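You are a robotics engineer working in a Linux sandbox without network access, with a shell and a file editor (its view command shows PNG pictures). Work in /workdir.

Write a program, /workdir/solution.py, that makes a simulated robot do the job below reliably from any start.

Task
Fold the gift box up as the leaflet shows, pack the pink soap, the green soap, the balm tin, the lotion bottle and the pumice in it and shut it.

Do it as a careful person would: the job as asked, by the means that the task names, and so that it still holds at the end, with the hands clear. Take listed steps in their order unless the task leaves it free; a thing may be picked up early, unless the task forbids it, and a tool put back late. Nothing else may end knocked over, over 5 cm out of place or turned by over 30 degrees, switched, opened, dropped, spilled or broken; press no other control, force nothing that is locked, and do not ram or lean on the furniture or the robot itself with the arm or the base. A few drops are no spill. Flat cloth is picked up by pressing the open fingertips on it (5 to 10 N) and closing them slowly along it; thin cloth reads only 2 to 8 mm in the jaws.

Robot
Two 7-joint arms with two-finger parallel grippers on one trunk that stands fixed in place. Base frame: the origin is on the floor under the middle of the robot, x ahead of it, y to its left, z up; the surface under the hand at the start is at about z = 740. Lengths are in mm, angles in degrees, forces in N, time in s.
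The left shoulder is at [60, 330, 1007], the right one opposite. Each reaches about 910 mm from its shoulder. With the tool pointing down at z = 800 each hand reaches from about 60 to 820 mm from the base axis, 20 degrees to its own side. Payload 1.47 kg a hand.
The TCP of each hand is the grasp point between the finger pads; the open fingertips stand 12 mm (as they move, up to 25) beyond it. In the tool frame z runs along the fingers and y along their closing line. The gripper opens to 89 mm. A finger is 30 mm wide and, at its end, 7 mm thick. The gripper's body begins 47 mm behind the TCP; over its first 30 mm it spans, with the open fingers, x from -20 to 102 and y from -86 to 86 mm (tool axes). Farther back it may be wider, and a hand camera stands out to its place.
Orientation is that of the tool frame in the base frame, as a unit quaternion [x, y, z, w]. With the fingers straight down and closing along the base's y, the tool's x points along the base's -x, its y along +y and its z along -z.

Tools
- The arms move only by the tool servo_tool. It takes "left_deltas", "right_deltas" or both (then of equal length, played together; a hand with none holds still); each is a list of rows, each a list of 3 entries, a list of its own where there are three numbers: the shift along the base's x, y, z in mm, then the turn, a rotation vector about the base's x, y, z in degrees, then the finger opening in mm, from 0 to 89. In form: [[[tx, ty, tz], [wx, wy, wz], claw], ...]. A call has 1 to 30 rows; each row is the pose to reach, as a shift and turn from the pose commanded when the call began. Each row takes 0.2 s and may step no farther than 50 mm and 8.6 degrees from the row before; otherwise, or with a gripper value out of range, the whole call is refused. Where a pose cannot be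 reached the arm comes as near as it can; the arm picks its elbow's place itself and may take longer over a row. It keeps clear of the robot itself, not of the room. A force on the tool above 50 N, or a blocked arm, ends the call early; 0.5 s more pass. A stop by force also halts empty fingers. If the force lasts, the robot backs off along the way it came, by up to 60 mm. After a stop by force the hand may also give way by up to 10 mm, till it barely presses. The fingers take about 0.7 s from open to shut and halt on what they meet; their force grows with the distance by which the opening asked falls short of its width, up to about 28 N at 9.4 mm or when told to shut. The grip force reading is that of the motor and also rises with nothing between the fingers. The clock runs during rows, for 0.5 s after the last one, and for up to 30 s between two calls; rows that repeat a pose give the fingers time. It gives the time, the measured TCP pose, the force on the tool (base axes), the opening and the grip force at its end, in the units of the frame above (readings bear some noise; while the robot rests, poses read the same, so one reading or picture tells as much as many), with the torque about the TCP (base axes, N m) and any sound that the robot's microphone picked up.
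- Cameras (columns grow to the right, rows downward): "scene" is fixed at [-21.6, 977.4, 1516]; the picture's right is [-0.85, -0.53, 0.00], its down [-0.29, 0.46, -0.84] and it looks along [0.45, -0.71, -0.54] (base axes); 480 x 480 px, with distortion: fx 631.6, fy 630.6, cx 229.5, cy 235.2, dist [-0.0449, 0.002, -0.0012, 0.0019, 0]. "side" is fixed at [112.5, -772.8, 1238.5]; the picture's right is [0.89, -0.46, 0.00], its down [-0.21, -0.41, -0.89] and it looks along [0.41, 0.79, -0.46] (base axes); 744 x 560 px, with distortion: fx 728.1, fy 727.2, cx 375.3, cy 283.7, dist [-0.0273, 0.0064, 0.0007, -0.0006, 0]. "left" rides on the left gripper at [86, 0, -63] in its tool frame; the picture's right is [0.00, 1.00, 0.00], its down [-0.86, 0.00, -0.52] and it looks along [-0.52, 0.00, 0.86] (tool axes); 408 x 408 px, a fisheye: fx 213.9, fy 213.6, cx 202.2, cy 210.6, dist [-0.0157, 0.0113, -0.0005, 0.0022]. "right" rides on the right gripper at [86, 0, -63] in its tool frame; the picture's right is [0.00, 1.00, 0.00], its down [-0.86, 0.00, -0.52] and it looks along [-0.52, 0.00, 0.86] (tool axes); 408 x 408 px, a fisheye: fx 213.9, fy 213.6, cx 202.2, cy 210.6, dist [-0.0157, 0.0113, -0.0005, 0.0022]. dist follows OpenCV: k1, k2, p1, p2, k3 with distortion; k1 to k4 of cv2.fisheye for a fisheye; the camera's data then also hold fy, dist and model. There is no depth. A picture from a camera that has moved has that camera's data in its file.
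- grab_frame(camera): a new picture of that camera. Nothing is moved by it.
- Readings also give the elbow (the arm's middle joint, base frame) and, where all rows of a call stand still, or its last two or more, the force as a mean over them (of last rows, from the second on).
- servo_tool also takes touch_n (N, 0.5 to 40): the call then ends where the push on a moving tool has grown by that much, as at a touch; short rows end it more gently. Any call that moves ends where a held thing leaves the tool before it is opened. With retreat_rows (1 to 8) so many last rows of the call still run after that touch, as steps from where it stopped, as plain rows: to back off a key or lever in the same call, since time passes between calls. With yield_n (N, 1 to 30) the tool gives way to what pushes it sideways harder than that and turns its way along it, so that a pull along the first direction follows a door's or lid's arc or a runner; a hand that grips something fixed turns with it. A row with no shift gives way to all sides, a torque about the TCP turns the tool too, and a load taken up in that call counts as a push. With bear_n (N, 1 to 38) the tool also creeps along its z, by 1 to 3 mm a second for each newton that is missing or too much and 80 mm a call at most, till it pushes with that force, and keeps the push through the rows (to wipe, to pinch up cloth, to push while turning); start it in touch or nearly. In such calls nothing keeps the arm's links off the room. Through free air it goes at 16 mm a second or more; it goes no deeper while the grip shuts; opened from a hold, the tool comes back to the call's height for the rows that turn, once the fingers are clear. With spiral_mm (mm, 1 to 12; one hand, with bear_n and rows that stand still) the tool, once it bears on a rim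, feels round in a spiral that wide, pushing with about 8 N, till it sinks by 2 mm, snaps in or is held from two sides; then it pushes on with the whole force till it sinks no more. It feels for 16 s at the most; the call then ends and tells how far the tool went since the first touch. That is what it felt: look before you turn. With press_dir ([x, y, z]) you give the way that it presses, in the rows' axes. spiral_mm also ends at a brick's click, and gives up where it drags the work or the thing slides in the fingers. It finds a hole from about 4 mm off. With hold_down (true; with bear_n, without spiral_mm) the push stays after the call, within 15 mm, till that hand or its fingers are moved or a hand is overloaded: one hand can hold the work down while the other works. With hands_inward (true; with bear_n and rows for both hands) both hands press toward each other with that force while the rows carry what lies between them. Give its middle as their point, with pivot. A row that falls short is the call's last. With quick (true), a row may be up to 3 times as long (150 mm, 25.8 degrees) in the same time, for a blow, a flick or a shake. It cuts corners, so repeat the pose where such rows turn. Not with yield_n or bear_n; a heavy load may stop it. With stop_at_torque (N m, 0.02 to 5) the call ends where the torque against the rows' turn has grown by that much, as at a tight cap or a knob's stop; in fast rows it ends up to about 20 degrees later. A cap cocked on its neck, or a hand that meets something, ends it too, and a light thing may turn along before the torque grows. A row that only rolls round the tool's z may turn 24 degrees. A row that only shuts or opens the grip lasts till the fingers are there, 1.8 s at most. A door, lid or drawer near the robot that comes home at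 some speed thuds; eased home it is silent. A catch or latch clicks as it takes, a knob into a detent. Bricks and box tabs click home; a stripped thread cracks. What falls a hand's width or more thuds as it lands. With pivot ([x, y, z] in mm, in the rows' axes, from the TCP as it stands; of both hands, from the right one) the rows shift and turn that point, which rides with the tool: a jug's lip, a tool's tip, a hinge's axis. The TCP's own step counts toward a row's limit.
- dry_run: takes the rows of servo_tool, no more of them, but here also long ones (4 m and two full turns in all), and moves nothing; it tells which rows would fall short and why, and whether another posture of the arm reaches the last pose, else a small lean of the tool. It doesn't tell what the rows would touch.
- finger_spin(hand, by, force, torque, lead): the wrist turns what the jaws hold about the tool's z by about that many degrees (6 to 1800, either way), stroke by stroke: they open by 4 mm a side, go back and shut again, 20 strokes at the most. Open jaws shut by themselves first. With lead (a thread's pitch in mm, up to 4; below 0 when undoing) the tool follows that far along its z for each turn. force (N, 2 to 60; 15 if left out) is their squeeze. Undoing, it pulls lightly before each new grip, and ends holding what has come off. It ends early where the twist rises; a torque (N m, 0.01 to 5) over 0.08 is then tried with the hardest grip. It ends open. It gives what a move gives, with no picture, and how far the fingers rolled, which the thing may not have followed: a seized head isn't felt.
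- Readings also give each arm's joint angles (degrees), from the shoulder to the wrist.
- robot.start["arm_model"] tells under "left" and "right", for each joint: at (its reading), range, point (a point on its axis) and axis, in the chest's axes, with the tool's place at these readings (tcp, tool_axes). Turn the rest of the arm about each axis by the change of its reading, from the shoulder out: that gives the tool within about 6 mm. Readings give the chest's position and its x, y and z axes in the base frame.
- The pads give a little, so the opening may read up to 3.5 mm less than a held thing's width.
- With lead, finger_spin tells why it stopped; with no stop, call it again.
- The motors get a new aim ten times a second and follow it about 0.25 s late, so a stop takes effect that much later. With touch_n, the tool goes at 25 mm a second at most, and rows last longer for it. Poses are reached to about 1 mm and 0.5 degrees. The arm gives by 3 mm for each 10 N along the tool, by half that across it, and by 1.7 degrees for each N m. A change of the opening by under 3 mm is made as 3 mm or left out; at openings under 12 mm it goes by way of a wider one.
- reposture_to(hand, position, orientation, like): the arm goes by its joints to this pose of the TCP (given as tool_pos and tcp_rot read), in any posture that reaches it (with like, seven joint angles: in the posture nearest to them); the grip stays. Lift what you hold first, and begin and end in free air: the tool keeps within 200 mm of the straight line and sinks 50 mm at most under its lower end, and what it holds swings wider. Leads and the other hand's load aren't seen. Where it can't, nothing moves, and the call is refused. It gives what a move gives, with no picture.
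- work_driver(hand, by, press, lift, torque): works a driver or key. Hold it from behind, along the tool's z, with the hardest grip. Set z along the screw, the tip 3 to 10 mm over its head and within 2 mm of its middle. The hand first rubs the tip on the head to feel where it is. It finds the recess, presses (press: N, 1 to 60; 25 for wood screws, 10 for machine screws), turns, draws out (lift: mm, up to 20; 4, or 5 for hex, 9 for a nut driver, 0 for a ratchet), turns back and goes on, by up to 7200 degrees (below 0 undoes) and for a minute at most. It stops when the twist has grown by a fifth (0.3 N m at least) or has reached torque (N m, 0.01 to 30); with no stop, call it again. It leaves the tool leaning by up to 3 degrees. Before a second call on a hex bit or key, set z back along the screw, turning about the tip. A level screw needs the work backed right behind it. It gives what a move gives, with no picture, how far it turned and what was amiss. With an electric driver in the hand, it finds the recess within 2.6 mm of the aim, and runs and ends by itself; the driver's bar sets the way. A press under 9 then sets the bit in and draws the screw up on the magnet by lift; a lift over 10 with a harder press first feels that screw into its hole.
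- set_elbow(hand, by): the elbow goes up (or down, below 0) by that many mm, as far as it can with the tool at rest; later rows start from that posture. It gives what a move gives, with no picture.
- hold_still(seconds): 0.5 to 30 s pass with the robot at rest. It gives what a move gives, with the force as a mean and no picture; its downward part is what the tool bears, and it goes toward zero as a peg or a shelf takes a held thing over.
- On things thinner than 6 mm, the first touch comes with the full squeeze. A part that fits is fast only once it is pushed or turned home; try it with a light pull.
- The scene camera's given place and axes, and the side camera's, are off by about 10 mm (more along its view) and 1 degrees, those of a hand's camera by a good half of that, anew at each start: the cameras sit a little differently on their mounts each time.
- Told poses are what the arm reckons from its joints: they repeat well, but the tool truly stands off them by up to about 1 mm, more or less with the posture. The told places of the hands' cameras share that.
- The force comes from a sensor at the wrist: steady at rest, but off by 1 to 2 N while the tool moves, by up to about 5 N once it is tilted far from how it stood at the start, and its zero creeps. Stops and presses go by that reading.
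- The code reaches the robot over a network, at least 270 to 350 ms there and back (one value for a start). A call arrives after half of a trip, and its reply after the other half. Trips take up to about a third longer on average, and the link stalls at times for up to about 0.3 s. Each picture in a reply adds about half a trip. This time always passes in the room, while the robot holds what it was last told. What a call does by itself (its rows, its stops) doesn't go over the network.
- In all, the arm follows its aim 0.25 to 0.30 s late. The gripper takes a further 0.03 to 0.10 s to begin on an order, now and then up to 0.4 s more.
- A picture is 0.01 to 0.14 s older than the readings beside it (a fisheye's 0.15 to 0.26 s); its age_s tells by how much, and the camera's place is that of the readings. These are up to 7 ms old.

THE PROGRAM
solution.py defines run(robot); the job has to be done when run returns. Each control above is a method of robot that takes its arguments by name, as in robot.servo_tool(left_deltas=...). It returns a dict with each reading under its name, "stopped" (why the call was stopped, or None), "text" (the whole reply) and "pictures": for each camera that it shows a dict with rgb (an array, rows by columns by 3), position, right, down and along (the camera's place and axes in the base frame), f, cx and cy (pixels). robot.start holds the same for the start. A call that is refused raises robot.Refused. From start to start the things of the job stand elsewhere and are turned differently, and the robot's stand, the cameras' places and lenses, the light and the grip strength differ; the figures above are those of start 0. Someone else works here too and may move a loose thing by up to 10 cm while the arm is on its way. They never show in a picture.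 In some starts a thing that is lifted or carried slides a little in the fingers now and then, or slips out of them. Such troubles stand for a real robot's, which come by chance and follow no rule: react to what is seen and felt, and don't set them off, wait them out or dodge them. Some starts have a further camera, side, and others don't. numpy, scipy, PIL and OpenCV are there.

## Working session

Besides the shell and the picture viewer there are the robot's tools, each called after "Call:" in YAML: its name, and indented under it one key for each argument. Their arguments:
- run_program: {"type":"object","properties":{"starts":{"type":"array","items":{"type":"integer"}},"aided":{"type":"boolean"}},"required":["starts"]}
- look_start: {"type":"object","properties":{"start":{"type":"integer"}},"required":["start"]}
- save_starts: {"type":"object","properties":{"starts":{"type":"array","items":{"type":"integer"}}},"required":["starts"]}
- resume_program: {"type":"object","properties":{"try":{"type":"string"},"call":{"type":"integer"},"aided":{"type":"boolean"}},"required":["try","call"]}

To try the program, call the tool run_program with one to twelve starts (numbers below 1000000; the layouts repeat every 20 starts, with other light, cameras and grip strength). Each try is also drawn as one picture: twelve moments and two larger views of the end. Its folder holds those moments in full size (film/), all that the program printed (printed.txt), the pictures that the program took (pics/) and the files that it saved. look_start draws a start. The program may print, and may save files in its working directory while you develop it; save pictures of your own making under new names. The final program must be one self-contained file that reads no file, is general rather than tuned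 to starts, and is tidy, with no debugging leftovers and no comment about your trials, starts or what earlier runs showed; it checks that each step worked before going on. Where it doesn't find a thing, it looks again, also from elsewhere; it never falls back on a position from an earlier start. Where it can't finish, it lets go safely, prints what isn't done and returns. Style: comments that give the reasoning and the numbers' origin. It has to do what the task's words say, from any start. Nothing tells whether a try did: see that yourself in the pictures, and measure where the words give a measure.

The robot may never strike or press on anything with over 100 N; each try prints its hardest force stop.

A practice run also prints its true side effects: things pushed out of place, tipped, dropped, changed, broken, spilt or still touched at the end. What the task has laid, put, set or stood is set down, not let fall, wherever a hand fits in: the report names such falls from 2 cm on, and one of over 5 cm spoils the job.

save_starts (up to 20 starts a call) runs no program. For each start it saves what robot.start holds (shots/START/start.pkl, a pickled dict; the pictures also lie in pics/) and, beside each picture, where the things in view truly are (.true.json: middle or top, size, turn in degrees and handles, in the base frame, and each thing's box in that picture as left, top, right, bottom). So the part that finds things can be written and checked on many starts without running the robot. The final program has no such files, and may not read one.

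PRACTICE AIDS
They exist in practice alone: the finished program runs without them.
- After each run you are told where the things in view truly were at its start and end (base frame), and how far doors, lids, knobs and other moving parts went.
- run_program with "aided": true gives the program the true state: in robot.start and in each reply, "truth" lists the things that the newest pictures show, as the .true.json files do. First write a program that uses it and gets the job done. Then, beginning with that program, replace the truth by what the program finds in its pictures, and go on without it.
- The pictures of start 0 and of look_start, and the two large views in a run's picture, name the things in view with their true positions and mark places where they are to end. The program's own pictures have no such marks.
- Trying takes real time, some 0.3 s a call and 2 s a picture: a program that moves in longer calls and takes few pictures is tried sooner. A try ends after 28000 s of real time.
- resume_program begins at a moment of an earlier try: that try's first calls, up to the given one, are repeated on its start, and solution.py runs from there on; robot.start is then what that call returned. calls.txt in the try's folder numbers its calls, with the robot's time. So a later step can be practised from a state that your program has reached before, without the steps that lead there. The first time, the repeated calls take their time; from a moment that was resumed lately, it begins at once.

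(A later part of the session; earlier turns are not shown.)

Call:
run_program:
  starts: [0,1,2,3]
  aided: true

```text
start 0: the program ran to its end; ended at 856 s after 386 calls; force stops 1, the hardest at 50 N; side effects: none; picture: runs/045_start0/film.png
truly, at the start (base frame, mm): gift box middle [453.0, 130.0, 741.0], turned -54.0 degrees; pink soap middle [478.0, -309.0, 759.0], turned -30.0 degrees; gift box inside top [454.0, 131.0, 743.0], turned -54.0 degrees; green soap middle [622.0, -300.0, 759.0], turned -30.0 degrees; balm tin middle [579.0, -373.0, 758.0], turned -30.0 degrees; lotion bottle middle [522.0, -242.0, 759.0], turned -30.0 degrees; pumice middle [566.0, -176.0, 759.0], turned -30.0 degrees; gift box right side middle [525.0, 33.0, 741.0], turned to 0.0 degrees (shut 90.0, open 0.0); gift box front wall middle [374.0, 72.0, 741.0], turned to -0.0 degrees (shut 90.0, open 0.0); gift box right front ear middle [444.0, -26.0, 741.0], turned to -0.0 degrees (shut 90.0, open 0.0); gift box wall top middle [352.0, 55.0, 741.0], turned to -0.0 degrees (shut 90.0, open 0.0); gift box inner wall middle [330.0, 39.0, 741.0], turned to -0.0 degrees (shut 90.0, open 0.0); gift box back wall middle [532.0, 188.0, 741.0], turned to -0.0 degrees (shut 90.0, open 0.0); gift box right back ear middle [603.0, 91.0, 741.0], turned to 0.0 degrees (shut 90.0, open 0.0); gift box left side middle [381.0, 227.0, 741.0], turned to 0.0 degrees (shut 90.0, open 0.0); gift box left front ear middle [301.0, 168.0, 741.0], turned to -0.0 degrees (shut 90.0, open 0.0)
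truly, at the end (base frame, mm): gift box middle [504.0, 247.0, 742.0], turned -66.0 degrees; pink soap middle [478.0, -309.0, 759.0], turned -30.0 degrees; gift box inside top [505.0, 248.0, 743.0], turned -66.0 degrees; green soap middle [622.0, -300.0, 759.0], turned -30.0 degrees; balm tin middle [579.0, -373.0, 758.0], turned -30.0 degrees; lotion bottle middle [522.0, -242.0, 759.0], turned -30.0 degrees; pumice middle [566.0, -176.0, 759.0], turned -30.0 degrees; gift box left back ear middle [542.0, 348.0, 771.0], turned to 78.1 degrees (shut 90.0, open 0.0); gift box right side middle [546.0, 153.0, 765.0], turned to 74.8 degrees (shut 90.0, open 0.0); gift box right front ear middle [465.0, 147.0, 772.0], turned to 79.9 degrees (shut 90.0, open 0.0); gift box right back ear middle [605.0, 208.0, 772.0], turned to 78.9 degrees (shut 90.0, open 0.0); gift box left side middle [462.0, 340.0, 765.0], turned to 75.7 degrees (shut 90.0, open 0.0); gift box left lid wing middle [636.0, 427.0, 742.0], turned to 0.0 degrees (shut 90.0, open 0.0); gift box inner wall middle [399.0, 200.0, 781.0], turned to 49.3 degrees (shut 90.0, open 0.0); gift box back wall middle [593.0, 287.0, 742.0], turned to 0.0 degrees (shut 90.0, open 0.0); gift box front wall middle [415.0, 207.0, 747.0], turned to 14.2 degrees (shut 90.0, open 0.0)
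truly, parts that move: gift box right side turns from 90 (shut) to 0 (open) degrees: 0 at the start, 0 to 126.5 on the way, 74.8 at the end; gift box front wall turns from 90 (shut) to 0 (open) degrees: -0 at the start, -0 to 93.1 on the way, 14.2 at the end; gift box right front ear turns from 90 (shut) to 0 (open) degrees: -0 at the start, -0 to 155.3 on the way, 79.9 at the end; gift box wall top turns from 90 (shut) to 0 (open) degrees: -0 at the start, -0 to 122.3 on the way, 49 at the end; gift box inner wall turns from 90 (shut) to 0 (open) degrees: -0 at the start, -0 to 107.2 on the way, 49.3 at the end; gift box back wall turns from 90 (shut) to 0 (open) degrees: -0 at the start, -0.3 to 0.4 on the way, 0 at the end; gift box right back ear turns from 90 (shut) to 0 (open) degrees: 0 at the start, 0 to 153.7 on the way, 78.9 at the end; gift box left side turns from 90 (shut) to 0 (open) degrees: 0 at the start, 0 to 127.7 on the way, 75.7 at the end
3s]        l tip [-74.  -70.   52.4] F [ 7.7 -3.8 19.2] w 0.0 ['bear_n'] rs=75 rfe=80 wt=49 iw=49 rbe=79 ls=82 lfe=78 lbe=78
[331 725s]        l tip [-71.3 -70.   50.4] F [14.3 -4.2 30.7] w 0.0 ['bear_n'] rs=75 rfe=80 wt=49 iw=49 rbe=79 ls=86 lfe=77 lbe=78
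[332 728s]        l tip [-70.1 -69.8  49.5] F [16.4 -4.3 34.3] w 0.0 ['bear_n'] rs=75 rfe=80 wt=49 iw=49 rbe=79 ls=88 lfe=77 lbe=78
[333 729s]        l tip [-78.8 -70.1  72.6] F [ 0.3 -1.2  0.1] w 0.0  rs=75 rfe=80 wt=49 iw=49 rbe=79 ls=76 lfe=76 lbe=78
[334 730s]        r tip [ 22.3 -78.    3.3] F [-0.9  2.2  7.2] w 0.0  rs=75 rfe=80 wt=49 iw=49 rbe=79 ls=76 lfe=76 lbe=78
[335 731s]        r tip [ 24.5 -55.3   7.2] F [ 0.8  0.4 -0.2] w 0.0  rs=75 fw=13 rfe=80 wt=49 iw=49 rbe=79 ls=76 lfe=76 lbe=78
trying again: the tabs did not click
[335 731s]   at upset l tip [-78.9 -69.7  72.3] F [ 0.3 -1.2  0.1] w 0.0 | r tip [ 24.5 -55.3   7.2] F [ 0.8  0.4 -0.2] w 0.0
[339 740s]   parked right
[339 740s]   jump right
[344 754s]   parked left
[344 754s]   jump left
[348 763s]   see2 442/588 box [507.2 245.1] -65.8 err [ 0.5 -1.1] 0.2 fw=47/13 wt=30/49 iw=72/49 ls=84/76 lfe=90/76 lbe=80/78 rs=87/75 rfe=90/80 rbe=74/79
[348 763s]   spare 13
[352 774s]   hold l tip [-0.2 48.9  9.8] F [ 0.8 -3.2 28.6] w 0.0
[356 785s]   see1 124/177 box [477.6 224.7] -65.4 err [  6.3 -37.4] 0.6 fw=48/13 wt=30/49 iw=72/49 ls=84/76 lfe=90/76 lbe=80/78 rs=87/75 rfe=90/80 rbe=74/79
trying again: the box is not under the holding finger as planned
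[356 785s]   at upset l tip [-6.2 84.4  9.8] F [ 0.9 -3.1 28.4] w 0.0 | r tip [  -8.  -163.2  114.9] F [ 0.9  0.9 -0.2] w 0.0
[360 795s]   parked right
[360 795s]   jump right
[367 809s]   see2 391/531 box [506.4 245.8] -65.7 err [0.3 0.3] 0.3 fw=0/14 wt=14/49 iw=66/49 ls=82/76 lfe=90/76 lbe=80/78 rs=86/75 rfe=90/80 rbe=75/79
[367 809s]   spare 13
[371 821s]   hold l tip [ 1.8 49.6  9.9] F [ 0.6 -3.5 28.8] w 0.0
[375 831s]   LOST1 0/173 box [506.4 245.8] -65.7 err [-0.1 -0.7] 0.3 fw=0/14 wt=14/49 iw=66/49 ls=82/76 lfe=90/76 lbe=80/78 rs=86/75 rfe=90/80 rbe=75/79
trying again: the box is not under the holding finger as planned
[375 831s]   at upset l tip [ 1.7 49.7  9.9] F [ 0.8 -3.2 28.4] w 0.0 | r tip [  -0.2 -198.8  114.9] F [1.  0.8 0. ] w 0.0
[379 841s]   parked right
[379 841s]   jump right
[386 855s]   see2 444/592 box [501.9 245.9] -65.8 err [ 0.2 -2.3] 0.2 fw=47/14 wt=30/49 iw=72/49 ls=81/76 lfe=90/76 lbe=80/78 rs=86/75 rfe=89/80 rbe=75/79
not done: gave up at the front wall
[386 855s] end

start 1: the program ran to its end; ended at 767 s after 324 calls; force stops 1, the hardest at 51 N; side effects: none; picture: runs/045_start1/film.png
truly, at the start (base frame, mm): gift box middle [415.0, 181.0, 741.0], turned -68.0 degrees; pink soap middle [388.0, -167.0, 759.0], turned -56.0 degrees; gift box inside top [416.0, 182.0, 743.0], turned -68.0 degrees; green soap middle [521.0, -222.0, 759.0], turned -56.0 degrees; balm tin middle [451.0, -270.0, 758.0], turned -56.0 degrees; lotion bottle middle [457.0, -127.0, 759.0], turned -56.0 degrees; pumice middle [526.0, -86.0, 759.0], turned -56.0 degrees; gift box back wall middle [506.0, 217.0, 741.0], turned to -0.0 degrees (shut 90.0, open 0.0); gift box right side middle [459.0, 69.0, 741.0], turned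 to 0.0 degrees (shut 90.0, open 0.0); gift box front wall middle [323.0, 145.0, 741.0], turned to -0.0 degrees (shut 90.0, open 0.0); gift box right back ear middle [550.0, 105.0, 741.0], turned to 0.0 degrees (shut 90.0, open 0.0); gift box wall top middle [298.0, 135.0, 741.0], turned to -0.0 degrees (shut 90.0, open 0.0); gift box fittings board middle [502.0, -175.0, 744.0], turned -56.0 degrees; gift box left side middle [371.0, 293.0, 741.0], turned to 0.0 degrees (shut 90.0, open 0.0); gift box right front ear middle [366.0, 32.0, 741.0], turned to -0.0 degrees (shut 90.0, open 0.0); gift box inner wall middle [273.0, 125.0, 741.0], turned to 0.0 degrees (shut 90.0, open 0.0)
truly, at the end (base frame, mm): gift box middle [454.0, 290.0, 742.0], turned -66.0 degrees; pink soap middle [388.0, -167.0, 759.0], turned -56.0 degrees; gift box inside top [455.0, 291.0, 743.0], turned -66.0 degrees; green soap middle [521.0, -222.0, 759.0], turned -56.0 degrees; balm tin middle [451.0, -270.0, 758.0], turned -56.0 degrees; lotion bottle middle [457.0, -127.0, 759.0], turned -56.0 degrees; pumice middle [526.0, -86.0, 759.0], turned -56.0 degrees; gift box left back ear middle [492.0, 391.0, 771.0], turned to 77.3 degrees (shut 90.0, open 0.0); gift box right front ear middle [415.0, 190.0, 772.0], turned to 79.1 degrees (shut 90.0, open 0.0); gift box right side middle [496.0, 196.0, 765.0], turned to 75.8 degrees (shut 90.0, open 0.0); gift box left side middle [412.0, 383.0, 765.0], turned to 76.7 degrees (shut 90.0, open 0.0); gift box inner wall middle [351.0, 243.0, 780.0], turned to 54.4 degrees (shut 90.0, open 0.0); gift box right back ear middle [554.0, 251.0, 771.0], turned to 79.6 degrees (shut 90.0, open 0.0); gift box left front ear middle [352.0, 326.0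, 771.0], turned to 76.5 degrees (shut 90.0, open 0.0); gift box back wall middle [543.0, 330.0, 742.0], turned to 0.0 degrees (shut 90.0, open 0.0); gift box wall top middle [342.0, 239.0, 756.0], turned to 49.1 degrees (shut 90.0, open 0.0)
truly, parts that move: gift box back wall turns from 90 (shut) to 0 (open) degrees: -0 at the start, -0.3 to 0.3 on the way, 0 at the end; gift box right side turns from 90 (shut) to 0 (open) degrees: 0 at the start, 0 to 127.9 on the way, 75.8 at the end; gift box front wall turns from 90 (shut) to 0 (open) degrees: -0 at the start, -0 to 93 on the way, 13.9 at the end; gift box right back ear turns from 90 (shut) to 0 (open) degrees: 0 at the start, 0 to 153.8 on the way, 79.6 at the end; gift box wall top turns from 90 (shut) to 0 (open) degrees: -0 at the start, -0 to 119.6 on the way, 49.1 at the end; gift box left side turns from 90 (shut) to 0 (open) degrees: 0 at the start, 0 to 129.2 on the way, 76.7 at the end; gift box right front ear turns from 90 (shut) to 0 (open) degrees: -0 at the start, -0 to 153.9 on the way, 79.1 at the end; gift box inner wall turns from 90 (shut) to 0 (open) degrees: 0 at the start, 0 to 108.8 on the way, 54.4 at the end
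rfe=79 iw=54 lbe=77 lfe=77
[256 587s]        r tip [ 25.9 -55.    7.7] F [-0.3 -0.1 -0.1] w 0.0  rs=76 fw=13 rbe=80 wt=49 ls=77 rfe=79 iw=54 lbe=77 lfe=77
trying again: the tabs did not click
[256 587s]   at upset l tip [-78.8 -70.4  70.9] F [-0.3 -0.3 -0.3] w 0.0 | r tip [ 25.9 -55.    7.7] F [-0.3 -0.1 -0.1] w 0.0
[260 597s]   parked right
[260 597s]   jump right
[267 615s]   see2 350/575 box [449.4 283.4] -65.7 err [  0.2 -10.7] 0.3 fw=51/13 wt=31/49 iw=72/54 ls=89/77 lfe=90/77 lbe=80/77 rs=91/76 rfe=90/79 rbe=80/80
[267 615s]   spare 10
[271 627s]   hold l tip [ 0.3 46.1  9.8] F [ 0.9 -1.1 28.3] w 0.0
[275 638s]   see1 101/147 box [427.4 266.2] -65.3 err [  6.2 -38.7] 0.7 fw=49/13 wt=30/49 iw=72/54 ls=89/77 lfe=90/77 lbe=80/77 rs=90/76 rfe=90/79 rbe=80/80
trying again: the box is not under the holding finger as planned
[275 638s]   at upset l tip [-5.9 73.3  9.8] F [ 0.5 -1.1 28.4] w 0.0 | r tip [  -8.3 -171.6  115.3] F [-0.1 -0.2  0.3] w 0.0
[279 650s]   parked right
[279 650s]   jump right
[286 666s]   see2 339/573 box [447.  283.9] -65.8 err [  0.5 -11.2] 0.2 fw=46/14 wt=30/49 iw=72/54 ls=88/77 lfe=90/77 lbe=80/77 rs=90/76 rfe=89/79 rbe=80/80
[286 666s]   spare 7
[290 678s]   hold l tip [ 0.1 48.3  9.9] F [-0.6 -2.  29.1] w 0.0
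[294 689s]   see1 109/157 box [425.2 267.8] -65.4 err [  6.1 -37.7] 0.6 fw=48/14 wt=30/49 iw=72/54 ls=88/77 lfe=90/77 lbe=80/77 rs=89/76 rfe=89/79 rbe=80/80
trying again: the box is not under the holding finger as planned
[294 689s]   at upset l tip [-5.3 74.9  9.9] F [-0.6 -1.9 28.9] w 0.0 | r tip [  -6.1 -172.1  114.7] F [0.  0.  0.2] w 0.0
[298 701s]   parked right
[298 701s]   jump right
[305 716s]   see2 349/580 box [446.  284.3] -65.8 err [  0.2 -11. ] 0.2 fw=46/14 wt=30/49 iw=72/54 ls=87/77 lfe=90/77 lbe=80/77 rs=88/76 rfe=89/79 rbe=80/80
[305 716s]   spare 6
[309 728s]   hold l tip [-0.  48.2 10. ] F [-0.5 -1.3 29.1] w 0.0
[313 739s]   see1 107/155 box [424.1 269.1] -65.4 err [  4.9 -37.3] 0.6 fw=48/14 wt=30/49 iw=72/54 ls=87/77 lfe=90/76 lbe=80/77 rs=88/76 rfe=89/79 rbe=80/80
trying again: the box is not under the holding finger as planned
[313 739s]   at upset l tip [-4.4 74.5 10. ] F [-0.5 -1.4 29.2] w 0.0 | r tip [  -5.8 -172.   114.4] F [ 0.  -0.1  0.4] w 0.0
[317 750s]   parked right
[317 750s]   jump right
[324 766s]   see2 352/577 box [443.7 284.5] -65.7 err [  0.8 -11.7] 0.3 fw=46/14 wt=30/49 iw=72/54 ls=86/77 lfe=90/76 lbe=80/77 rs=87/76 rfe=89/79 rbe=80/80
not done: gave up at the front wall
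[324 766s] end

start 2: the program ran to its end; ended at 790 s after 332 calls; force stops 6, the hardest at 50 N; side effects: none; picture: runs/045_start2/film.png
truly, at the start (base frame, mm): gift box middle [433.0, 160.0, 741.0], turned -115.0 degrees; pink soap middle [545.0, -208.0, 759.0], turned 173.0 degrees; gift box inside top [435.0, 159.0, 743.0], turned -115.0 degrees; green soap middle [416.0, -273.0, 759.0], turned 173.0 degrees; balm tin middle [426.0, -188.0, 758.0], turned 173.0 degrees; lotion bottle middle [530.0, -287.0, 759.0], turned 173.0 degrees; pumice middle [515.0, -365.0, 759.0], turned 173.0 degrees; gift box fittings board middle [464.0, -289.0, 744.0], turned 173.0 degrees; gift box back wall middle [522.0, 118.0, 741.0], turned to -0.0 degrees (shut 90.0, open 0.0); gift box right back ear middle [471.0, 9.0, 741.0], turned to 0.0 degrees (shut 90.0, open 0.0); gift box lid middle [606.0, 79.0, 741.0], turned to 0.0 degrees (shut 90.0, open 0.0); gift box right lid wing middle [562.0, -22.0, 741.0], turned to 0.0 degrees (shut 90.0, open 0.0); gift box right side middle [382.0, 51.0, 741.0], turned to 0.0 degrees (shut 90.0, open 0.0); gift box left back ear middle [573.0, 228.0, 741.0], turned to 0.0 degrees (shut 90.0, open 0.0); gift box left lid wing middle [656.0, 177.0, 741.0], turned to 0.0 degrees (shut 90.0, open 0.0); gift box left side middle [484.0, 269.0, 741.0], turned to 0.0 degrees (shut 90.0, open 0.0)
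truly, at the end (base frame, mm): gift box middle [480.0, 161.0, 741.0], turned -75.0 degrees; pink soap middle [545.0, -208.0, 759.0], turned 173.0 degrees; gift box inside top [482.0, 162.0, 743.0], turned -75.0 degrees; green soap middle [416.0, -273.0, 759.0], turned 173.0 degrees; balm tin middle [426.0, -188.0, 758.0], turned 173.0 degrees; lotion bottle middle [530.0, -287.0, 759.0], turned 173.0 degrees; pumice middle [515.0, -365.0, 759.0], turned 173.0 degrees; gift box left back ear middle [534.0, 255.0, 771.0], turned to 78.9 degrees (shut 90.0, open 0.0); gift box right side middle [507.0, 62.0, 765.0], turned to 74.6 degrees (shut 90.0, open 0.0); gift box right back ear middle [574.0, 106.0, 772.0], turned to 78.8 degrees (shut 90.0, open 0.0); gift box left side middle [454.0, 260.0, 765.0], turned to 76.5 degrees (shut 90.0, open 0.0); gift box right front ear middle [427.0, 69.0, 772.0], turned to 81.9 degrees (shut 90.0, open 0.0); gift box inner wall middle [397.0, 139.0, 806.0], turned to 17.5 degrees (shut 90.0, open 0.0); gift box wall top middle [382.0, 135.0, 783.0], turned to 55.0 degrees (shut 90.0, open 0.0); gift box left front ear middle [388.0, 213.0, 772.0], turned to 81.2 degrees (shut 90.0, open 0.0); gift box left lid wing middle [639.0, 318.0, 742.0], turned to 0.0 degrees (shut 90.0, open 0.0)
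truly, parts that move: gift box back wall turns from 90 (shut) to 0 (open) degrees: -0 at the start, -0.3 to 0.3 on the way, 0.1 at the end; gift box right back ear turns from 90 (shut) to 0 (open) degrees: 0 at the start, 0 to 151.8 on the way, 78.8 at the end; gift box lid turns from 90 (shut) to 0 (open) degrees: 0 at the start, -0.2 to 0 on the way, -0.1 at the end; gift box right lid wing turns from 90 (shut) to 0 (open) degrees: 0 at the start, 0 to 0.2 on the way, 0.2 at the end; gift box right side turns from 90 (shut) to 0 (open) degrees: 0 at the start, 0 to 125.7 on the way, 74.6 at the end; gift box left back ear turns from 90 (shut) to 0 (open) degrees: 0 at the start, 0 to 151.9 on the way, 78.9 at the end; gift box left lid wing turns from 90 (shut) to 0 (open) degrees: 0 at the start, 0 to 0 on the way, 0 at the end; gift box left side turns from 90 (shut) to 0 (open) degrees: 0 at the start, 0 to 128.9 on the way, 76.5 at the end
ne
[293 692s]   at upset l tip [-1.1 49.6 10.6] F [-0.3 -2.4  3.2] w 0.0 | r tip [ 23.1 -27.4  47.7] F [ 2.1 -0.8  3. ] w 0.0
[296 700s]   parked right
[296 700s]   jump right
[303 715s]   see2 492/582 box [480.3 161.1] -75.0 err [0.2 1.3] 0.0 fw=55/54 wt=32/55 iw=72/17 ls=74/76 lfe=80/81 lbe=81/79 rs=77/75 rfe=80/82 rbe=81/79
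[303 715s]   spare 27
[307 726s]   hold l tip [-0.5 49.6 10. ] F [ 0.3 -2.3 28.4] w 0.0
[311 738s]   see1 74/85 box [480.3 159.8] -75.0 err [ 1.2 -0. ] 0.0 fw=54/53 wt=32/55 iw=72/17 ls=74/76 lfe=80/81 lbe=81/79 rs=77/75 rfe=80/82 rbe=81/79
[311 738s]   step front wall right
[312 741s]        r tip [   0.3 -179.7    9.9] F [ 1.  -0.3 -0.5] w 0.0  rbe=79 rs=75 lbe=79 ls=76 fw=53 wt=55 lfe=81 iw=17 rfe=82
[313 742s]        r tip [  -0.5 -151.5   40.1] F [ 1.2 -0.1 -0.8] w 0.0  rbe=79 rs=75 lbe=79 ls=76 fw=53 wt=55 lfe=81 iw=17 rfe=82
[314 746s]        r tip [   0.2 -118.2   40.9] F [ 1.7 -2.   0.8] w 0.0  rbe=79 rs=75 lbe=79 ls=76 fw=54 wt=55 lfe=81 iw=17 rfe=82
[315 748s]        r tip [  -0.1 -114.5   42.9] F [ 3.6 -4.4  5. ] w 0.0  rbe=79 rs=75 lbe=79 ls=76 fw=60 wt=55 lfe=81 iw=17 rfe=82
[316 749s]        r tip [  -0.5 -110.    45.1] F [ 5.9 -5.1  9. ] w 0.0  rbe=79 rs=75 lbe=79 ls=76 fw=65 wt=55 lfe=82 iw=17 rfe=82
[317 751s]        r tip [  -0.4 -105.6   47. ] F [ 7.2 -6.  12.2] w 0.0  rbe=79 rs=75 lbe=79 ls=76 fw=71 wt=55 lfe=84 iw=17 rfe=83
[318 752s]        r tip [  -0.8 -101.5   48.1] F [ 6.  -6.1 13.7] w 0.0  rbe=79 rs=75 lbe=79 ls=75 fw=76 wt=52 lfe=86 iw=17 rfe=87
[319 754s]        r tip [  0.5 -90.5  36.3] F [ 2.6 -3.2 -0.5] w 0.0  rbe=79 rs=75 lbe=79 ls=76 fw=90 wt=46 lfe=102 iw=16 rfe=104
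[321 761s]        r tip [ 23.8 -22.5  59.3] F [ 1.  -2.9  4.7] w 0.0  rbe=79 rs=81 lbe=79 ls=82 fw=93 wt=56 lfe=102 iw=27 rfe=115
   ~[322] stopped in row 18 (right hand): the force on the tool passed its limit at 50 N (the readings are from after the stop); the commanded pose is now the m []
trying again: stopped in row 18 (right hand): the force on the tool passed its limit at 50 N (the readings are from after the stop); the commanded pose is now the measured one
[322 765s]   at upset l tip [-1.9 50.1 10.8] F [-0.8 -1.1  2.2] w 0.0 | r tip [ 23.8 -26.2  46.8] F [ 1.4 -0.4  2.9] w 0.0
[325 773s]   parked right
[325 773s]   jump right
[332 789s]   see2 503/593 box [481.1 161.2] -75.1 err [0.1 1.1] -0.1 fw=55/54 wt=32/55 iw=72/18 ls=74/76 lfe=80/81 lbe=81/79 rs=78/75 rfe=80/82 rbe=81/79
not done: gave up at the front wall
[332 789s] end

start 3: the program ran to its end; ended at 829 s after 364 calls; force stops 5, the hardest at 52 N; side effects: none; picture: runs/045_start3/film.png
truly, at the start (base frame, mm): gift box middle [479.0, 242.0, 741.0], turned -57.0 degrees; pink soap middle [599.0, -132.0, 759.0], turned 110.0 degrees; gift box inside top [480.0, 243.0, 743.0], turned -57.0 degrees; green soap middle [484.0, -45.0, 759.0], turned 110.0 degrees; balm tin middle [564.0, -17.0, 758.0], turned 110.0 degrees; lotion bottle middle [522.0, -154.0, 759.0], turned 110.0 degrees; pumice middle [445.0, -176.0, 759.0], turned 110.0 degrees; gift box front wall middle [397.0, 188.0, 741.0], turned to -0.0 degrees (shut 90.0, open 0.0); gift box wall top middle [374.0, 173.0, 741.0], turned to -0.0 degrees (shut 90.0, open 0.0); gift box inner wall middle [352.0, 158.0, 741.0], turned to -0.0 degrees (shut 90.0, open 0.0); gift box right front ear middle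 [462.0, 87.0, 741.0], turned to -0.0 degrees (shut 90.0, open 0.0); gift box left front ear middle [329.0, 288.0, 741.0], turned to -0.0 degrees (shut 90.0, open 0.0); gift box right side middle [545.0, 142.0, 741.0], turned to 0.0 degrees (shut 90.0, open 0.0); gift box left side middle [412.0, 343.0, 741.0], turned to 0.0 degrees (shut 90.0, open 0.0); gift box fittings board middle [491.0, -96.0, 744.0], turned 110.0 degrees; gift box back wall middle [561.0, 296.0, 741.0], turned to -0.0 degrees (shut 90.0, open 0.0)
truly, at the end (base frame, mm): gift box middle [450.0, 239.0, 741.0], turned -65.0 degrees; pink soap middle [599.0, -132.0, 759.0], turned 110.0 degrees; gift box inside top [451.0, 240.0, 743.0], turned -65.0 degrees; green soap middle [484.0, -45.0, 759.0], turned 110.0 degrees; balm tin middle [564.0, -17.0, 758.0], turned 110.0 degrees; lotion bottle middle [522.0, -154.0, 759.0], turned 110.0 degrees; pumice middle [445.0, -176.0, 759.0], turned 110.0 degrees; gift box left back ear middle [488.0, 339.0, 770.0], turned to 77.9 degrees (shut 90.0, open 0.0); gift box right side middle [492.0, 147.0, 765.0], turned to 78.8 degrees (shut 90.0, open 0.0); gift box right front ear middle [414.0, 143.0, 771.0], turned to 87.2 degrees (shut 90.0, open 0.0); gift box right back ear middle [550.0, 202.0, 770.0], turned to 78.5 degrees (shut 90.0, open 0.0); gift box left side middle [408.0, 331.0, 765.0], turned to 78.8 degrees (shut 90.0, open 0.0); gift box inner wall middle [378.0, 206.0, 794.0], turned to 50.6 degrees (shut 90.0, open 0.0); gift box wall top middle [357.0, 196.0, 783.0], turned to 57.0 degrees (shut 90.0, open 0.0); gift box left lid wing middle [581.0, 420.0, 742.0], turned to 0.0 degrees (shut 90.0, open 0.0); gift box front wall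 middle [369.0, 202.0, 760.0], turned to 51.8 degrees (shut 90.0, open 0.0)
truly, parts that move: gift box front wall turns from 90 (shut) to 0 (open) degrees: -0 at the start, -0.1 to 93.1 on the way, 51.8 at the end; gift box wall top turns from 90 (shut) to 0 (open) degrees: -0 at the start, -0 to 118.6 on the way, 57 at the end; gift box inner wall turns from 90 (shut) to 0 (open) degrees: -0 at the start, -0 to 102.2 on the way, 50.6 at the end; gift box right front ear turns from 90 (shut) to 0 (open) degrees: -0 at the start, -0 to 155.2 on the way, 87.2 at the end; gift box left front ear turns from 90 (shut) to 0 (open) degrees: -0 at the start, -0 to 154.2 on the way, 87.2 at the end; gift box right side turns from 90 (shut) to 0 (open) degrees: 0 at the start, 0 to 126.9 on the way, 78.8 at the end; gift box left side turns from 90 (shut) to 0 (open) degrees: 0 at the start, 0 to 127.8 on the way, 78.8 at the end; gift box back wall turns from 90 (shut) to 0 (open) degrees: -0 at the start, -0.1 to 0.4 on the way, 0 at the end
2 725s]   at upset l tip [-0.1 48.5 10.4] F [-1.8 -1.5  2.6] w 0.0 | r tip [ 23.9 -29.8  48.7] F [-0.1 -1.2  2.5] w 0.0
[326 735s]   parked right
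[326 735s]   jump right
[333 752s]   see2 570/591 box [450.1 239.5] -65.5 err [ 0.5 -0.1] -0.5 fw=53/52 wt=33/57 iw=73/51 ls=77/79 lfe=82/87 lbe=80/78 rs=81/79 rfe=80/87 rbe=80/79
[333 752s]   spare 14
[337 763s]   hold l tip [-0.1 49.9  9.7] F [-1.  -2.1 28.7] w 0.0
[341 775s]   see1 94/100 box [450.4 238.9] -65.3 err [ 1.2 -0.1] -0.3 fw=52/52 wt=33/57 iw=72/50 ls=78/79 lfe=82/87 lbe=80/78 rs=82/79 rfe=80/87 rbe=80/79
[341 775s]   step front wall right
[342 778s]        r tip [   0.8 -180.1    9. ] F [ 0.2  0.1 -0.2] w 0.0  fw=52 wt=57 iw=50 rfe=87 lfe=87 rs=79 ls=79 rbe=79 lbe=78
[343 779s]        r tip [   0.4 -152.9   38.2] F [-0.3 -0.4 -0.5] w 0.0  fw=52 wt=57 iw=50 rfe=87 lfe=87 rs=79 ls=79 rbe=79 lbe=78
[344 783s]        r tip [   0.1 -120.1   37. ] F [-0.  -0.5 -0.1] w 0.0  fw=52 wt=57 iw=50 rfe=87 lfe=87 rs=79 ls=78 rbe=79 lbe=78
[345 784s]        r tip [  -0.1 -116.6   37.8] F [-0.4 -2.2  0.7] w 0.0  fw=57 wt=54 iw=49 rfe=88 lfe=88 rs=79 ls=78 rbe=79 lbe=78
[346 786s]        r tip [   0.4 -111.7   38.4] F [ 0.  -2.1  1. ] w 0.0  fw=63 wt=52 iw=48 rfe=91 lfe=91 rs=79 ls=77 rbe=79 lbe=78
[347 787s]        r tip [   0.1 -108.4   38.2] F [ 0.7 -2.5  1.1] w 0.0  fw=68 wt=51 iw=47 rfe=94 lfe=94 rs=79 ls=77 rbe=79 lbe=78
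[348 789s]        r tip [   0.  -104.8   38.4] F [-0.2 -2.9  1.4] w 0.0  fw=73 wt=50 iw=46 rfe=98 lfe=98 rs=79 ls=77 rbe=79 lbe=78
[349 790s]        r tip [ -0.5 -92.1  36. ] F [ 0.3 -3.3  1.3] w 0.0  fw=88 wt=42 iw=43 rfe=109 lfe=108 rs=79 ls=78 rbe=79 lbe=78
[351 797s]        r tip [ 25.  -22.4  57.1] F [ 0.  -0.9  3.1] w 0.0  fw=78 wt=53 iw=47 rfe=117 lfe=108 rs=80 ls=81 rbe=78 lbe=78
   ~[353] stopped in row 4 (right hand): the force on the tool passed its limit at 52 N (the readings are from after the stop); the commanded pose is now the me []
trying again: stopped in row 4 (right hand): the force on the tool passed its limit at 52 N (the readings are from after the stop); the commanded pose is now the measured one
[353 803s]   at upset l tip [-1.1 49.3 10.5] F [-1.8 -1.5  2.5] w 0.0 | r tip [ 24.5 -30.8  48.9] F [ 0.2 -0.8  2.9] w 0.0
[357 813s]   parked right
[357 813s]   jump right
[364 828s]   see2 570/592 box [450.1 238.6] -65.5 err [ 0.4 -0.1] -0.5 fw=53/52 wt=33/57 iw=73/51 ls=77/79 lfe=81/87 lbe=80/78 rs=82/79 rfe=80/87 rbe=80/78
not done: gave up at the front wall
[364 828s] end
```

```bash
cd /workdir; grep -n "" runs/045_start0/printed.txt | cut -c1-200 | sed -n 1,85p
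```

```text
1:[0 0s]   jump right
2:[15 31s]   parked left
3:[29 58s]   parked right
4:[29 58s]   jump right
5:[30 63s] survey box [451.7 129. ] -53.4 err [ 0.1 -1.7] 0.6 
6:[30 63s] edge 282.0 {'left': [1.81, -0.28, 1.65, -0.04, -0.05, -0.07, -0.1], 'right': [0.94, -3.75, 1.24, 0.09, 0.11, 0.14, -0.13]} {'pumice': [566.0, -177.0], 'lotion bottle': [514.0, -241.0], 'gre
7:[30 63s] == group first side
8:[35 78s]   hold r tip [29.8  1.7  7.4] F [ 0.4 -1.  26.6] w 0.0
9:[38 81s]   see1 217/219 box [453.5 130.6] -53.7 err [ 0.  -0.7] 0.3 
10:[38 81s]   step left side left
11:[58 125s]   see2 477/481 box [454.6 124.6] -53.4 err [ 0.1 -0.6] -0.4 ls=16/18
12:[62 136s]   hold r tip [29.2  1.6  7.5] F [ 0.7 -1.7 27.3] w 0.0
13:[65 139s]   see1 210/215 box [456.6 125.4] -53.6 err [ 0.2 -0.7] -0.6 ls=16/18
14:[65 139s]   step left side left
15:[82 178s]   see2 522/532 box [453.7 123.1] -53.4 err [-0.8 -1. ] -0.4 ls=79/75
16:[82 178s] == group ['right side', 'right front ear', 'right back ear']
17:[82 178s]   spare 17
18:[86 188s]   hold l tip [-30.5  -0.6   8. ] F [-0.4 -1.9 27.2] w 0.0
19:[89 192s]   see1 191/193 box [454.  122.4] -53.1 err [-0.7 -1.9] -0.1 ls=79/75
20:[89 192s]   step right side right
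21:[107 231s]   see1 196/197 box [453.3 123.9] -53.1 err [-0.9 -1.5] -0.1 ls=79/75 rs=76/75
22:[107 231s]   step right front ear right
23:[113 244s]   see1 207/208 box [453.9 123.3] -53.2 err [-0.1 -1.3] -0.2 ls=79/75 rs=76/71 rfe=76/80
24:[113 244s]   step right back ear right
25:[124 264s]   see2 480/557 box [452.9 124.2] -53.4 err [-0.8 -0.8] -0.4 ls=79/75 rs=79/71 rfe=80/80 rbe=72/80
26:[124 264s] == group ['left front ear', 'left back ear']
27:[124 264s]   spare -6
28:[127 278s]    grip 0 l tip [-102.8   -0.4   22.4] F [-0.  -0.4  0.8] w 2.9
29:[129 282s]    grip 34 l tip [-81.5  39.8  21.8] F [-0.  -0.4 -0.3] w 33.9
30:[137 293s]   see2 535/550 box [463.  119.2] -74.9 err [ 0.5 -1.2] 0.1 ls=78/76 rs=79/71 rfe=80/80 rbe=72/79
31:[141 303s]   hold r tip [28.2  3.3  7.5] F [-1.   1.2 20.9] w 0.0
32:[144 306s]   see1 200/206 box [465.  120.6] -75.3 err [ 1.1 -1.3] -0.3 ls=78/75 rs=79/71 rfe=80/80 rbe=72/79
33:[144 306s]   step left front ear left
34:[150 319s]   see1 227/231 box [465.5 121.9] -75.1 err [-0.  -0.5] -0.1 ls=78/72 lfe=76/79 rs=79/71 rfe=80/80 rbe=72/79
35:[150 319s]   step left back ear left
36:[161 338s]   see2 519/542 box [463.1 119.3] -75.0 err [ 0.5 -1. ] 0.0 ls=77/72 lfe=80/79 lbe=80/79 rs=78/71 rfe=80/80 rbe=73/79
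37:[161 338s] == group ['front wall']
38:[161 338s]   spare -35
39:[165 355s]    grip 0 l tip [-103.1    0.9   22.3] F [ 0.4 -0.1 -0.2] w 2.9
40:[167 361s]    grip 34 l tip [-201.2   51.2   21.6] F [ 0.3  0.  -0.2] w 33.9
41:[176 377s]   see2 524/543 box [501.8 238.7] -64.0 err [-0.3 -1.2] 0.0 ls=77/76 lfe=80/79 lbe=80/79 rs=78/71 rfe=80/80 rbe=73/79
42:[180 388s]   hold l tip [ 0.4 48.7  9.8] F [-0.4 -2.5 28. ] w 0.0
43:[184 399s]   see1 124/137 box [503.7 239.9] -63.9 err [-0.5  1.1] 0.1 ls=75/76 lfe=80/79 lbe=80/79 rs=75/71 rfe=79/80 rbe=73/79
44:[184 399s]   step front wall right
45:[184 399s]   step inner wall right
46:   ~[212] stopped in row 15 (right hand): the force on the tool passed its limit at 50 N (the readings are from after the stop); the commanded pose is now the m []
47:trying again: stopped in row 15 (right hand): the force on the tool passed its limit at 50 N (the readings are from after the stop); the commanded pose is now the measured one
48:[212 451s]   at upset l tip [ 0.3 50.8 10.1] F [-0.7 -2.8  3.4] w 0.0 | r tip [ 24.1 -26.   49.5] F [ 1.6 -1.3  3.4] w 0.0
49:[215 457s]   parked left
50:[222 473s]   see2 493/607 box [506.9 242.1] -64.7 err [-0.2 -0. ] 0.3 fw=52/52 wt=31/63 iw=72/7 ls=74/76 lfe=80/79 lbe=80/78 rs=75/75 rfe=79/80 rbe=73/79
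51:[222 473s]   spare 11
52:[226 484s]   hold l tip [ 0.4 48.6  9.8] F [-0.8 -3.8 28.7] w 0.0
53:[230 494s]   see1 107/121 box [508.3 243.5] -64.4 err [-1.2  0.9] 0.6 fw=51/52 wt=31/63 iw=72/7 ls=75/76 lfe=80/79 lbe=80/78 rs=75/75 rfe=79/80 rbe=73/79
54:[230 494s]   step front wall right
55:[231 497s]        r tip [  -0.  -180.8    8.4] F [ 0.9  0.  -0.6] w 0.0  rs=75 fw=52 rfe=80 wt=63 iw=7 rbe=79 ls=76 lfe=79 lbe=78
56:[232 498s]        r tip [  -0.3 -152.6   37.1] F [1.2 0.3 0.1] w 0.0  rs=75 fw=51 rfe=80 wt=63 iw=7 rbe=79 ls=76 lfe=79 lbe=78
57:[233 502s]        r tip [   0.1 -121.    36.7] F [ 0.9 -1.   0. ] w 0.0  rs=75 fw=52 rfe=80 wt=63 iw=7 rbe=79 ls=76 lfe=79 lbe=78
58:[234 503s]        r tip [   0.2 -116.8   37.1] F [ 0.2 -1.3  0.1] w 0.0  rs=75 fw=58 rfe=80 wt=63 iw=7 rbe=79 ls=76 lfe=79 lbe=78
59:[235 504s]        r tip [  -0.1 -112.5   37.4] F [ 1.3 -1.4  0.6] w 0.0  rs=75 fw=64 rfe=81 wt=63 iw=7 rbe=79 ls=75 lfe=81 lbe=78
60:[236 505s]        r tip [   0.3 -108.8   37.2] F [ 1.  -1.2  0.4] w 0.0  rs=75 fw=69 rfe=82 wt=63 iw=7 rbe=79 ls=74 lfe=82 lbe=78
61:[237 506s]        r tip [   0.4 -105.    37.7] F [ 0.5 -2.1  0.4] w 0.0  rs=75 fw=74 rfe=86 wt=60 iw=7 rbe=79 ls=74 lfe=86 lbe=78
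62:[238 508s]        r tip [  0.  -92.   35.8] F [ 0.6 -3.1  2. ] w 0.0  rs=75 fw=90 rfe=105 wt=52 iw=6 rbe=79 ls=74 lfe=104 lbe=78
63:[240 514s]        r tip [ 24.  -24.1  59.2] F [ 1.4 -3.9  6.3] w 0.0  rs=83 fw=93 rfe=115 wt=66 iw=14 rbe=79 ls=83 lfe=104 lbe=78
64:[242 521s]        r tip [ 24.6 -38.7  34.5] F [-3.6 25.7 24.1] w 0.0  rs=92 fw=91 rfe=98 wt=33 iw=107 rbe=79 ls=83 lfe=92 lbe=78
65:[243 524s]        r tip [ 26.6 -50.5   9.5] F [-0.2  9.5 -1.6] w 0.0 ['bear_n'] rs=88 fw=89 rfe=90 wt=70 iw=104 rbe=79 ls=83 lfe=90 lbe=78
66:[244 527s]        r tip [ 26.5 -50.1   3. ] F [ 6.3 -0.3 20.7] w 0.0 ['bear_n'] rs=88 fw=89 rfe=90 wt=70 iw=104 rbe=79 ls=83 lfe=90 lbe=78
67:[245 528s]        l tip [-3.  40.4 59.6] F [-0.1 -1.3 -0.9] w 0.0  rs=88 fw=89 rfe=90 wt=70 iw=104 rbe=79 ls=83 lfe=90 lbe=78
68:[246 532s]        l tip [-77.2 -69.8  63.9] F [-0.2 -1.2 -0.1] w 0.0  rs=88 fw=89 rfe=90 wt=70 iw=104 rbe=79 ls=88 lfe=90 lbe=78
69:[247 533s]        l tip [-77.5 -69.   56.4] F [-0.6 -0.8  0.8] w 0.0 ['touch_n'] rs=88 fw=89 rfe=90 wt=70 iw=104 rbe=79 ls=88 lfe=90 lbe=78
70:[248 536s]        l tip [-77.6 -69.   54.7] F [-1.6 -5.6 14. ] w 0.0 ['bear_n'] rs=88 fw=89 rfe=90 wt=70 iw=104 rbe=79 ls=88 lfe=90 lbe=78
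71:[249 538s]        l tip [-77.7 -68.8  54.6] F [-2.1 -6.  19.3] w 0.0 ['bear_n'] rs=88 fw=89 rfe=90 wt=71 iw=104 rbe=79 ls=88 lfe=90 lbe=78
72:[250 541s]        l tip [-77.8 -67.8  54.7] F [-2.5 -8.8 30. ] w 0.0 ['bear_n'] rs=88 fw=90 rfe=91 wt=69 iw=105 rbe=79 ls=88 lfe=91 lbe=78
73:[251 543s]        l tip [-77.8 -67.4  54.6] F [ -2.9 -10.2  35.4] w 0.0 ['bear_n'] rs=88 fw=91 rfe=91 wt=69 iw=106 rbe=79 ls=88 lfe=91 lbe=78
74:[252 544s]        l tip [-77.9 -69.7  71.7] F [-0.3 -1.1  0. ] w 0.0  rs=88 fw=90 rfe=90 wt=70 iw=104 rbe=79 ls=88 lfe=90 lbe=78
75:[253 546s]        r tip [ 25.8 -50.8   3.2] F [1.4 3.6 8.8] w 0.0  rs=88 fw=90 rfe=90 wt=70 iw=104 rbe=79 ls=88 lfe=90 lbe=78
76:[254 547s]        r tip [ 24.7 -31.    5.1] F [ 1.  -0.4  0.1] w 0.0  rs=88 fw=89 rfe=90 wt=71 iw=104 rbe=79 ls=88 lfe=90 lbe=78
77:trying again: the tabs did not click
78:[254 547s]   at upset l tip [-77.7 -69.3  71.5] F [-0.3 -1.2  0. ] w 0.0 | r tip [ 24.7 -31.    5.1] F [ 1.  -0.4  0.1] w 0.0
79:[263 565s]   see2 552/580 box [507.5 242.9] -65.0 err [ 0.8 -0.9] -0.0 fw=87/89 wt=79/71 iw=100/104 ls=90/88 lfe=90/90 lbe=81/78 rs=90/88 rfe=90/90 rbe=73/79
80:[263 565s]   spare 12
81:[267 576s]   hold l tip [-0.  48.6  9.7] F [-0.3 -2.7 27.3] w 0.0
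82:[271 586s]   see1 106/125 box [509. 245.] -64.6 err [-1.8  0.8] 0.4 fw=86/89 wt=79/71 iw=100/103 ls=90/88 lfe=90/90 lbe=81/78 rs=90/88 rfe=90/90 rbe=73/79
83:[271 586s]   step front wall right
84:[272 589s]        r tip [   1.  -179.9    8.3] F [0.8 0.4 0. ] w 0.0  rs=88 fw=89 rfe=90 wt=71 iw=103 rbe=79 ls=88 lfe=90 lbe=78
85:[273 590s]        r tip [   0.9 -152.4   50.1] F [0.7 0.3 0.1] w 0.0  rs=88 fw=89 rfe=90 wt=71 iw=103 rbe=79 ls=88 lfe=90 lbe=78
```

```bash
cd /workdir; grep -n "def front" -A48 dev/e13.py dev/prim.py dev/e5.py dev/e17.py | cut -c1-230 | head -90
```

```text
(no output)
```

```bash
cd /workdir; ls dev; grep -n -i "inner" dev/*.py | grep -v "src_bak" | cut -c1-260 | head -30
```

```text
arm.py
base0.py
base1.py
cal.pkl
cam.py
clear.py
debug.py
e1.py
e10.py
e11.py
e12.py
e13.py
e14.py
e15.py
e16.py
e17.py
e18.py
e2.py
e3.py
e4.py
e5.py
e6.py
e7.py
e8.py
e9.py
grid.py
lib.py
mk.py
mk.sh
mont.py
prim.py
rooms.pkl
src_bak_0610
t.py
t_arm.py
t_cal.py
t_cal2.py
t_cal3.py
t_col.py
t_gap.py
t_lim.py
t_lot.py
t_opt.py
t_out.py
t_plan.py
t_room.py
tops.py
dev/lib.py:25:FLAT={'gift box':(0,0),'back wall':(0,98.1),'front wall':(0,-98.1),'inner wall':(0,-152.7),'wall top':(0,-125.6),'lid':(0,191),'left side':(-120.6,0),'right side':(120.6,0),'left back ear':(-120.4,97.8),'right back ear':(120.4,97.8),'left front e
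dev/prim.py:108:FRONT=['front wall','wall top','inner wall','left side','right side','left front ear','right front ear']
dev/t_out.py:12:            if sc>0.45: D[names[p].replace('left ','').replace('right ',''),round(abs(RIM_OUT[k][0]),2),round(RIM_OUT[k][1],2),int(abs(fl[0])>72 or abs(fl[0])<35) if 'inner' in names[p] else 0].append((abs(fl[0]),fl[1],-ri/sc,fl[2]))
```

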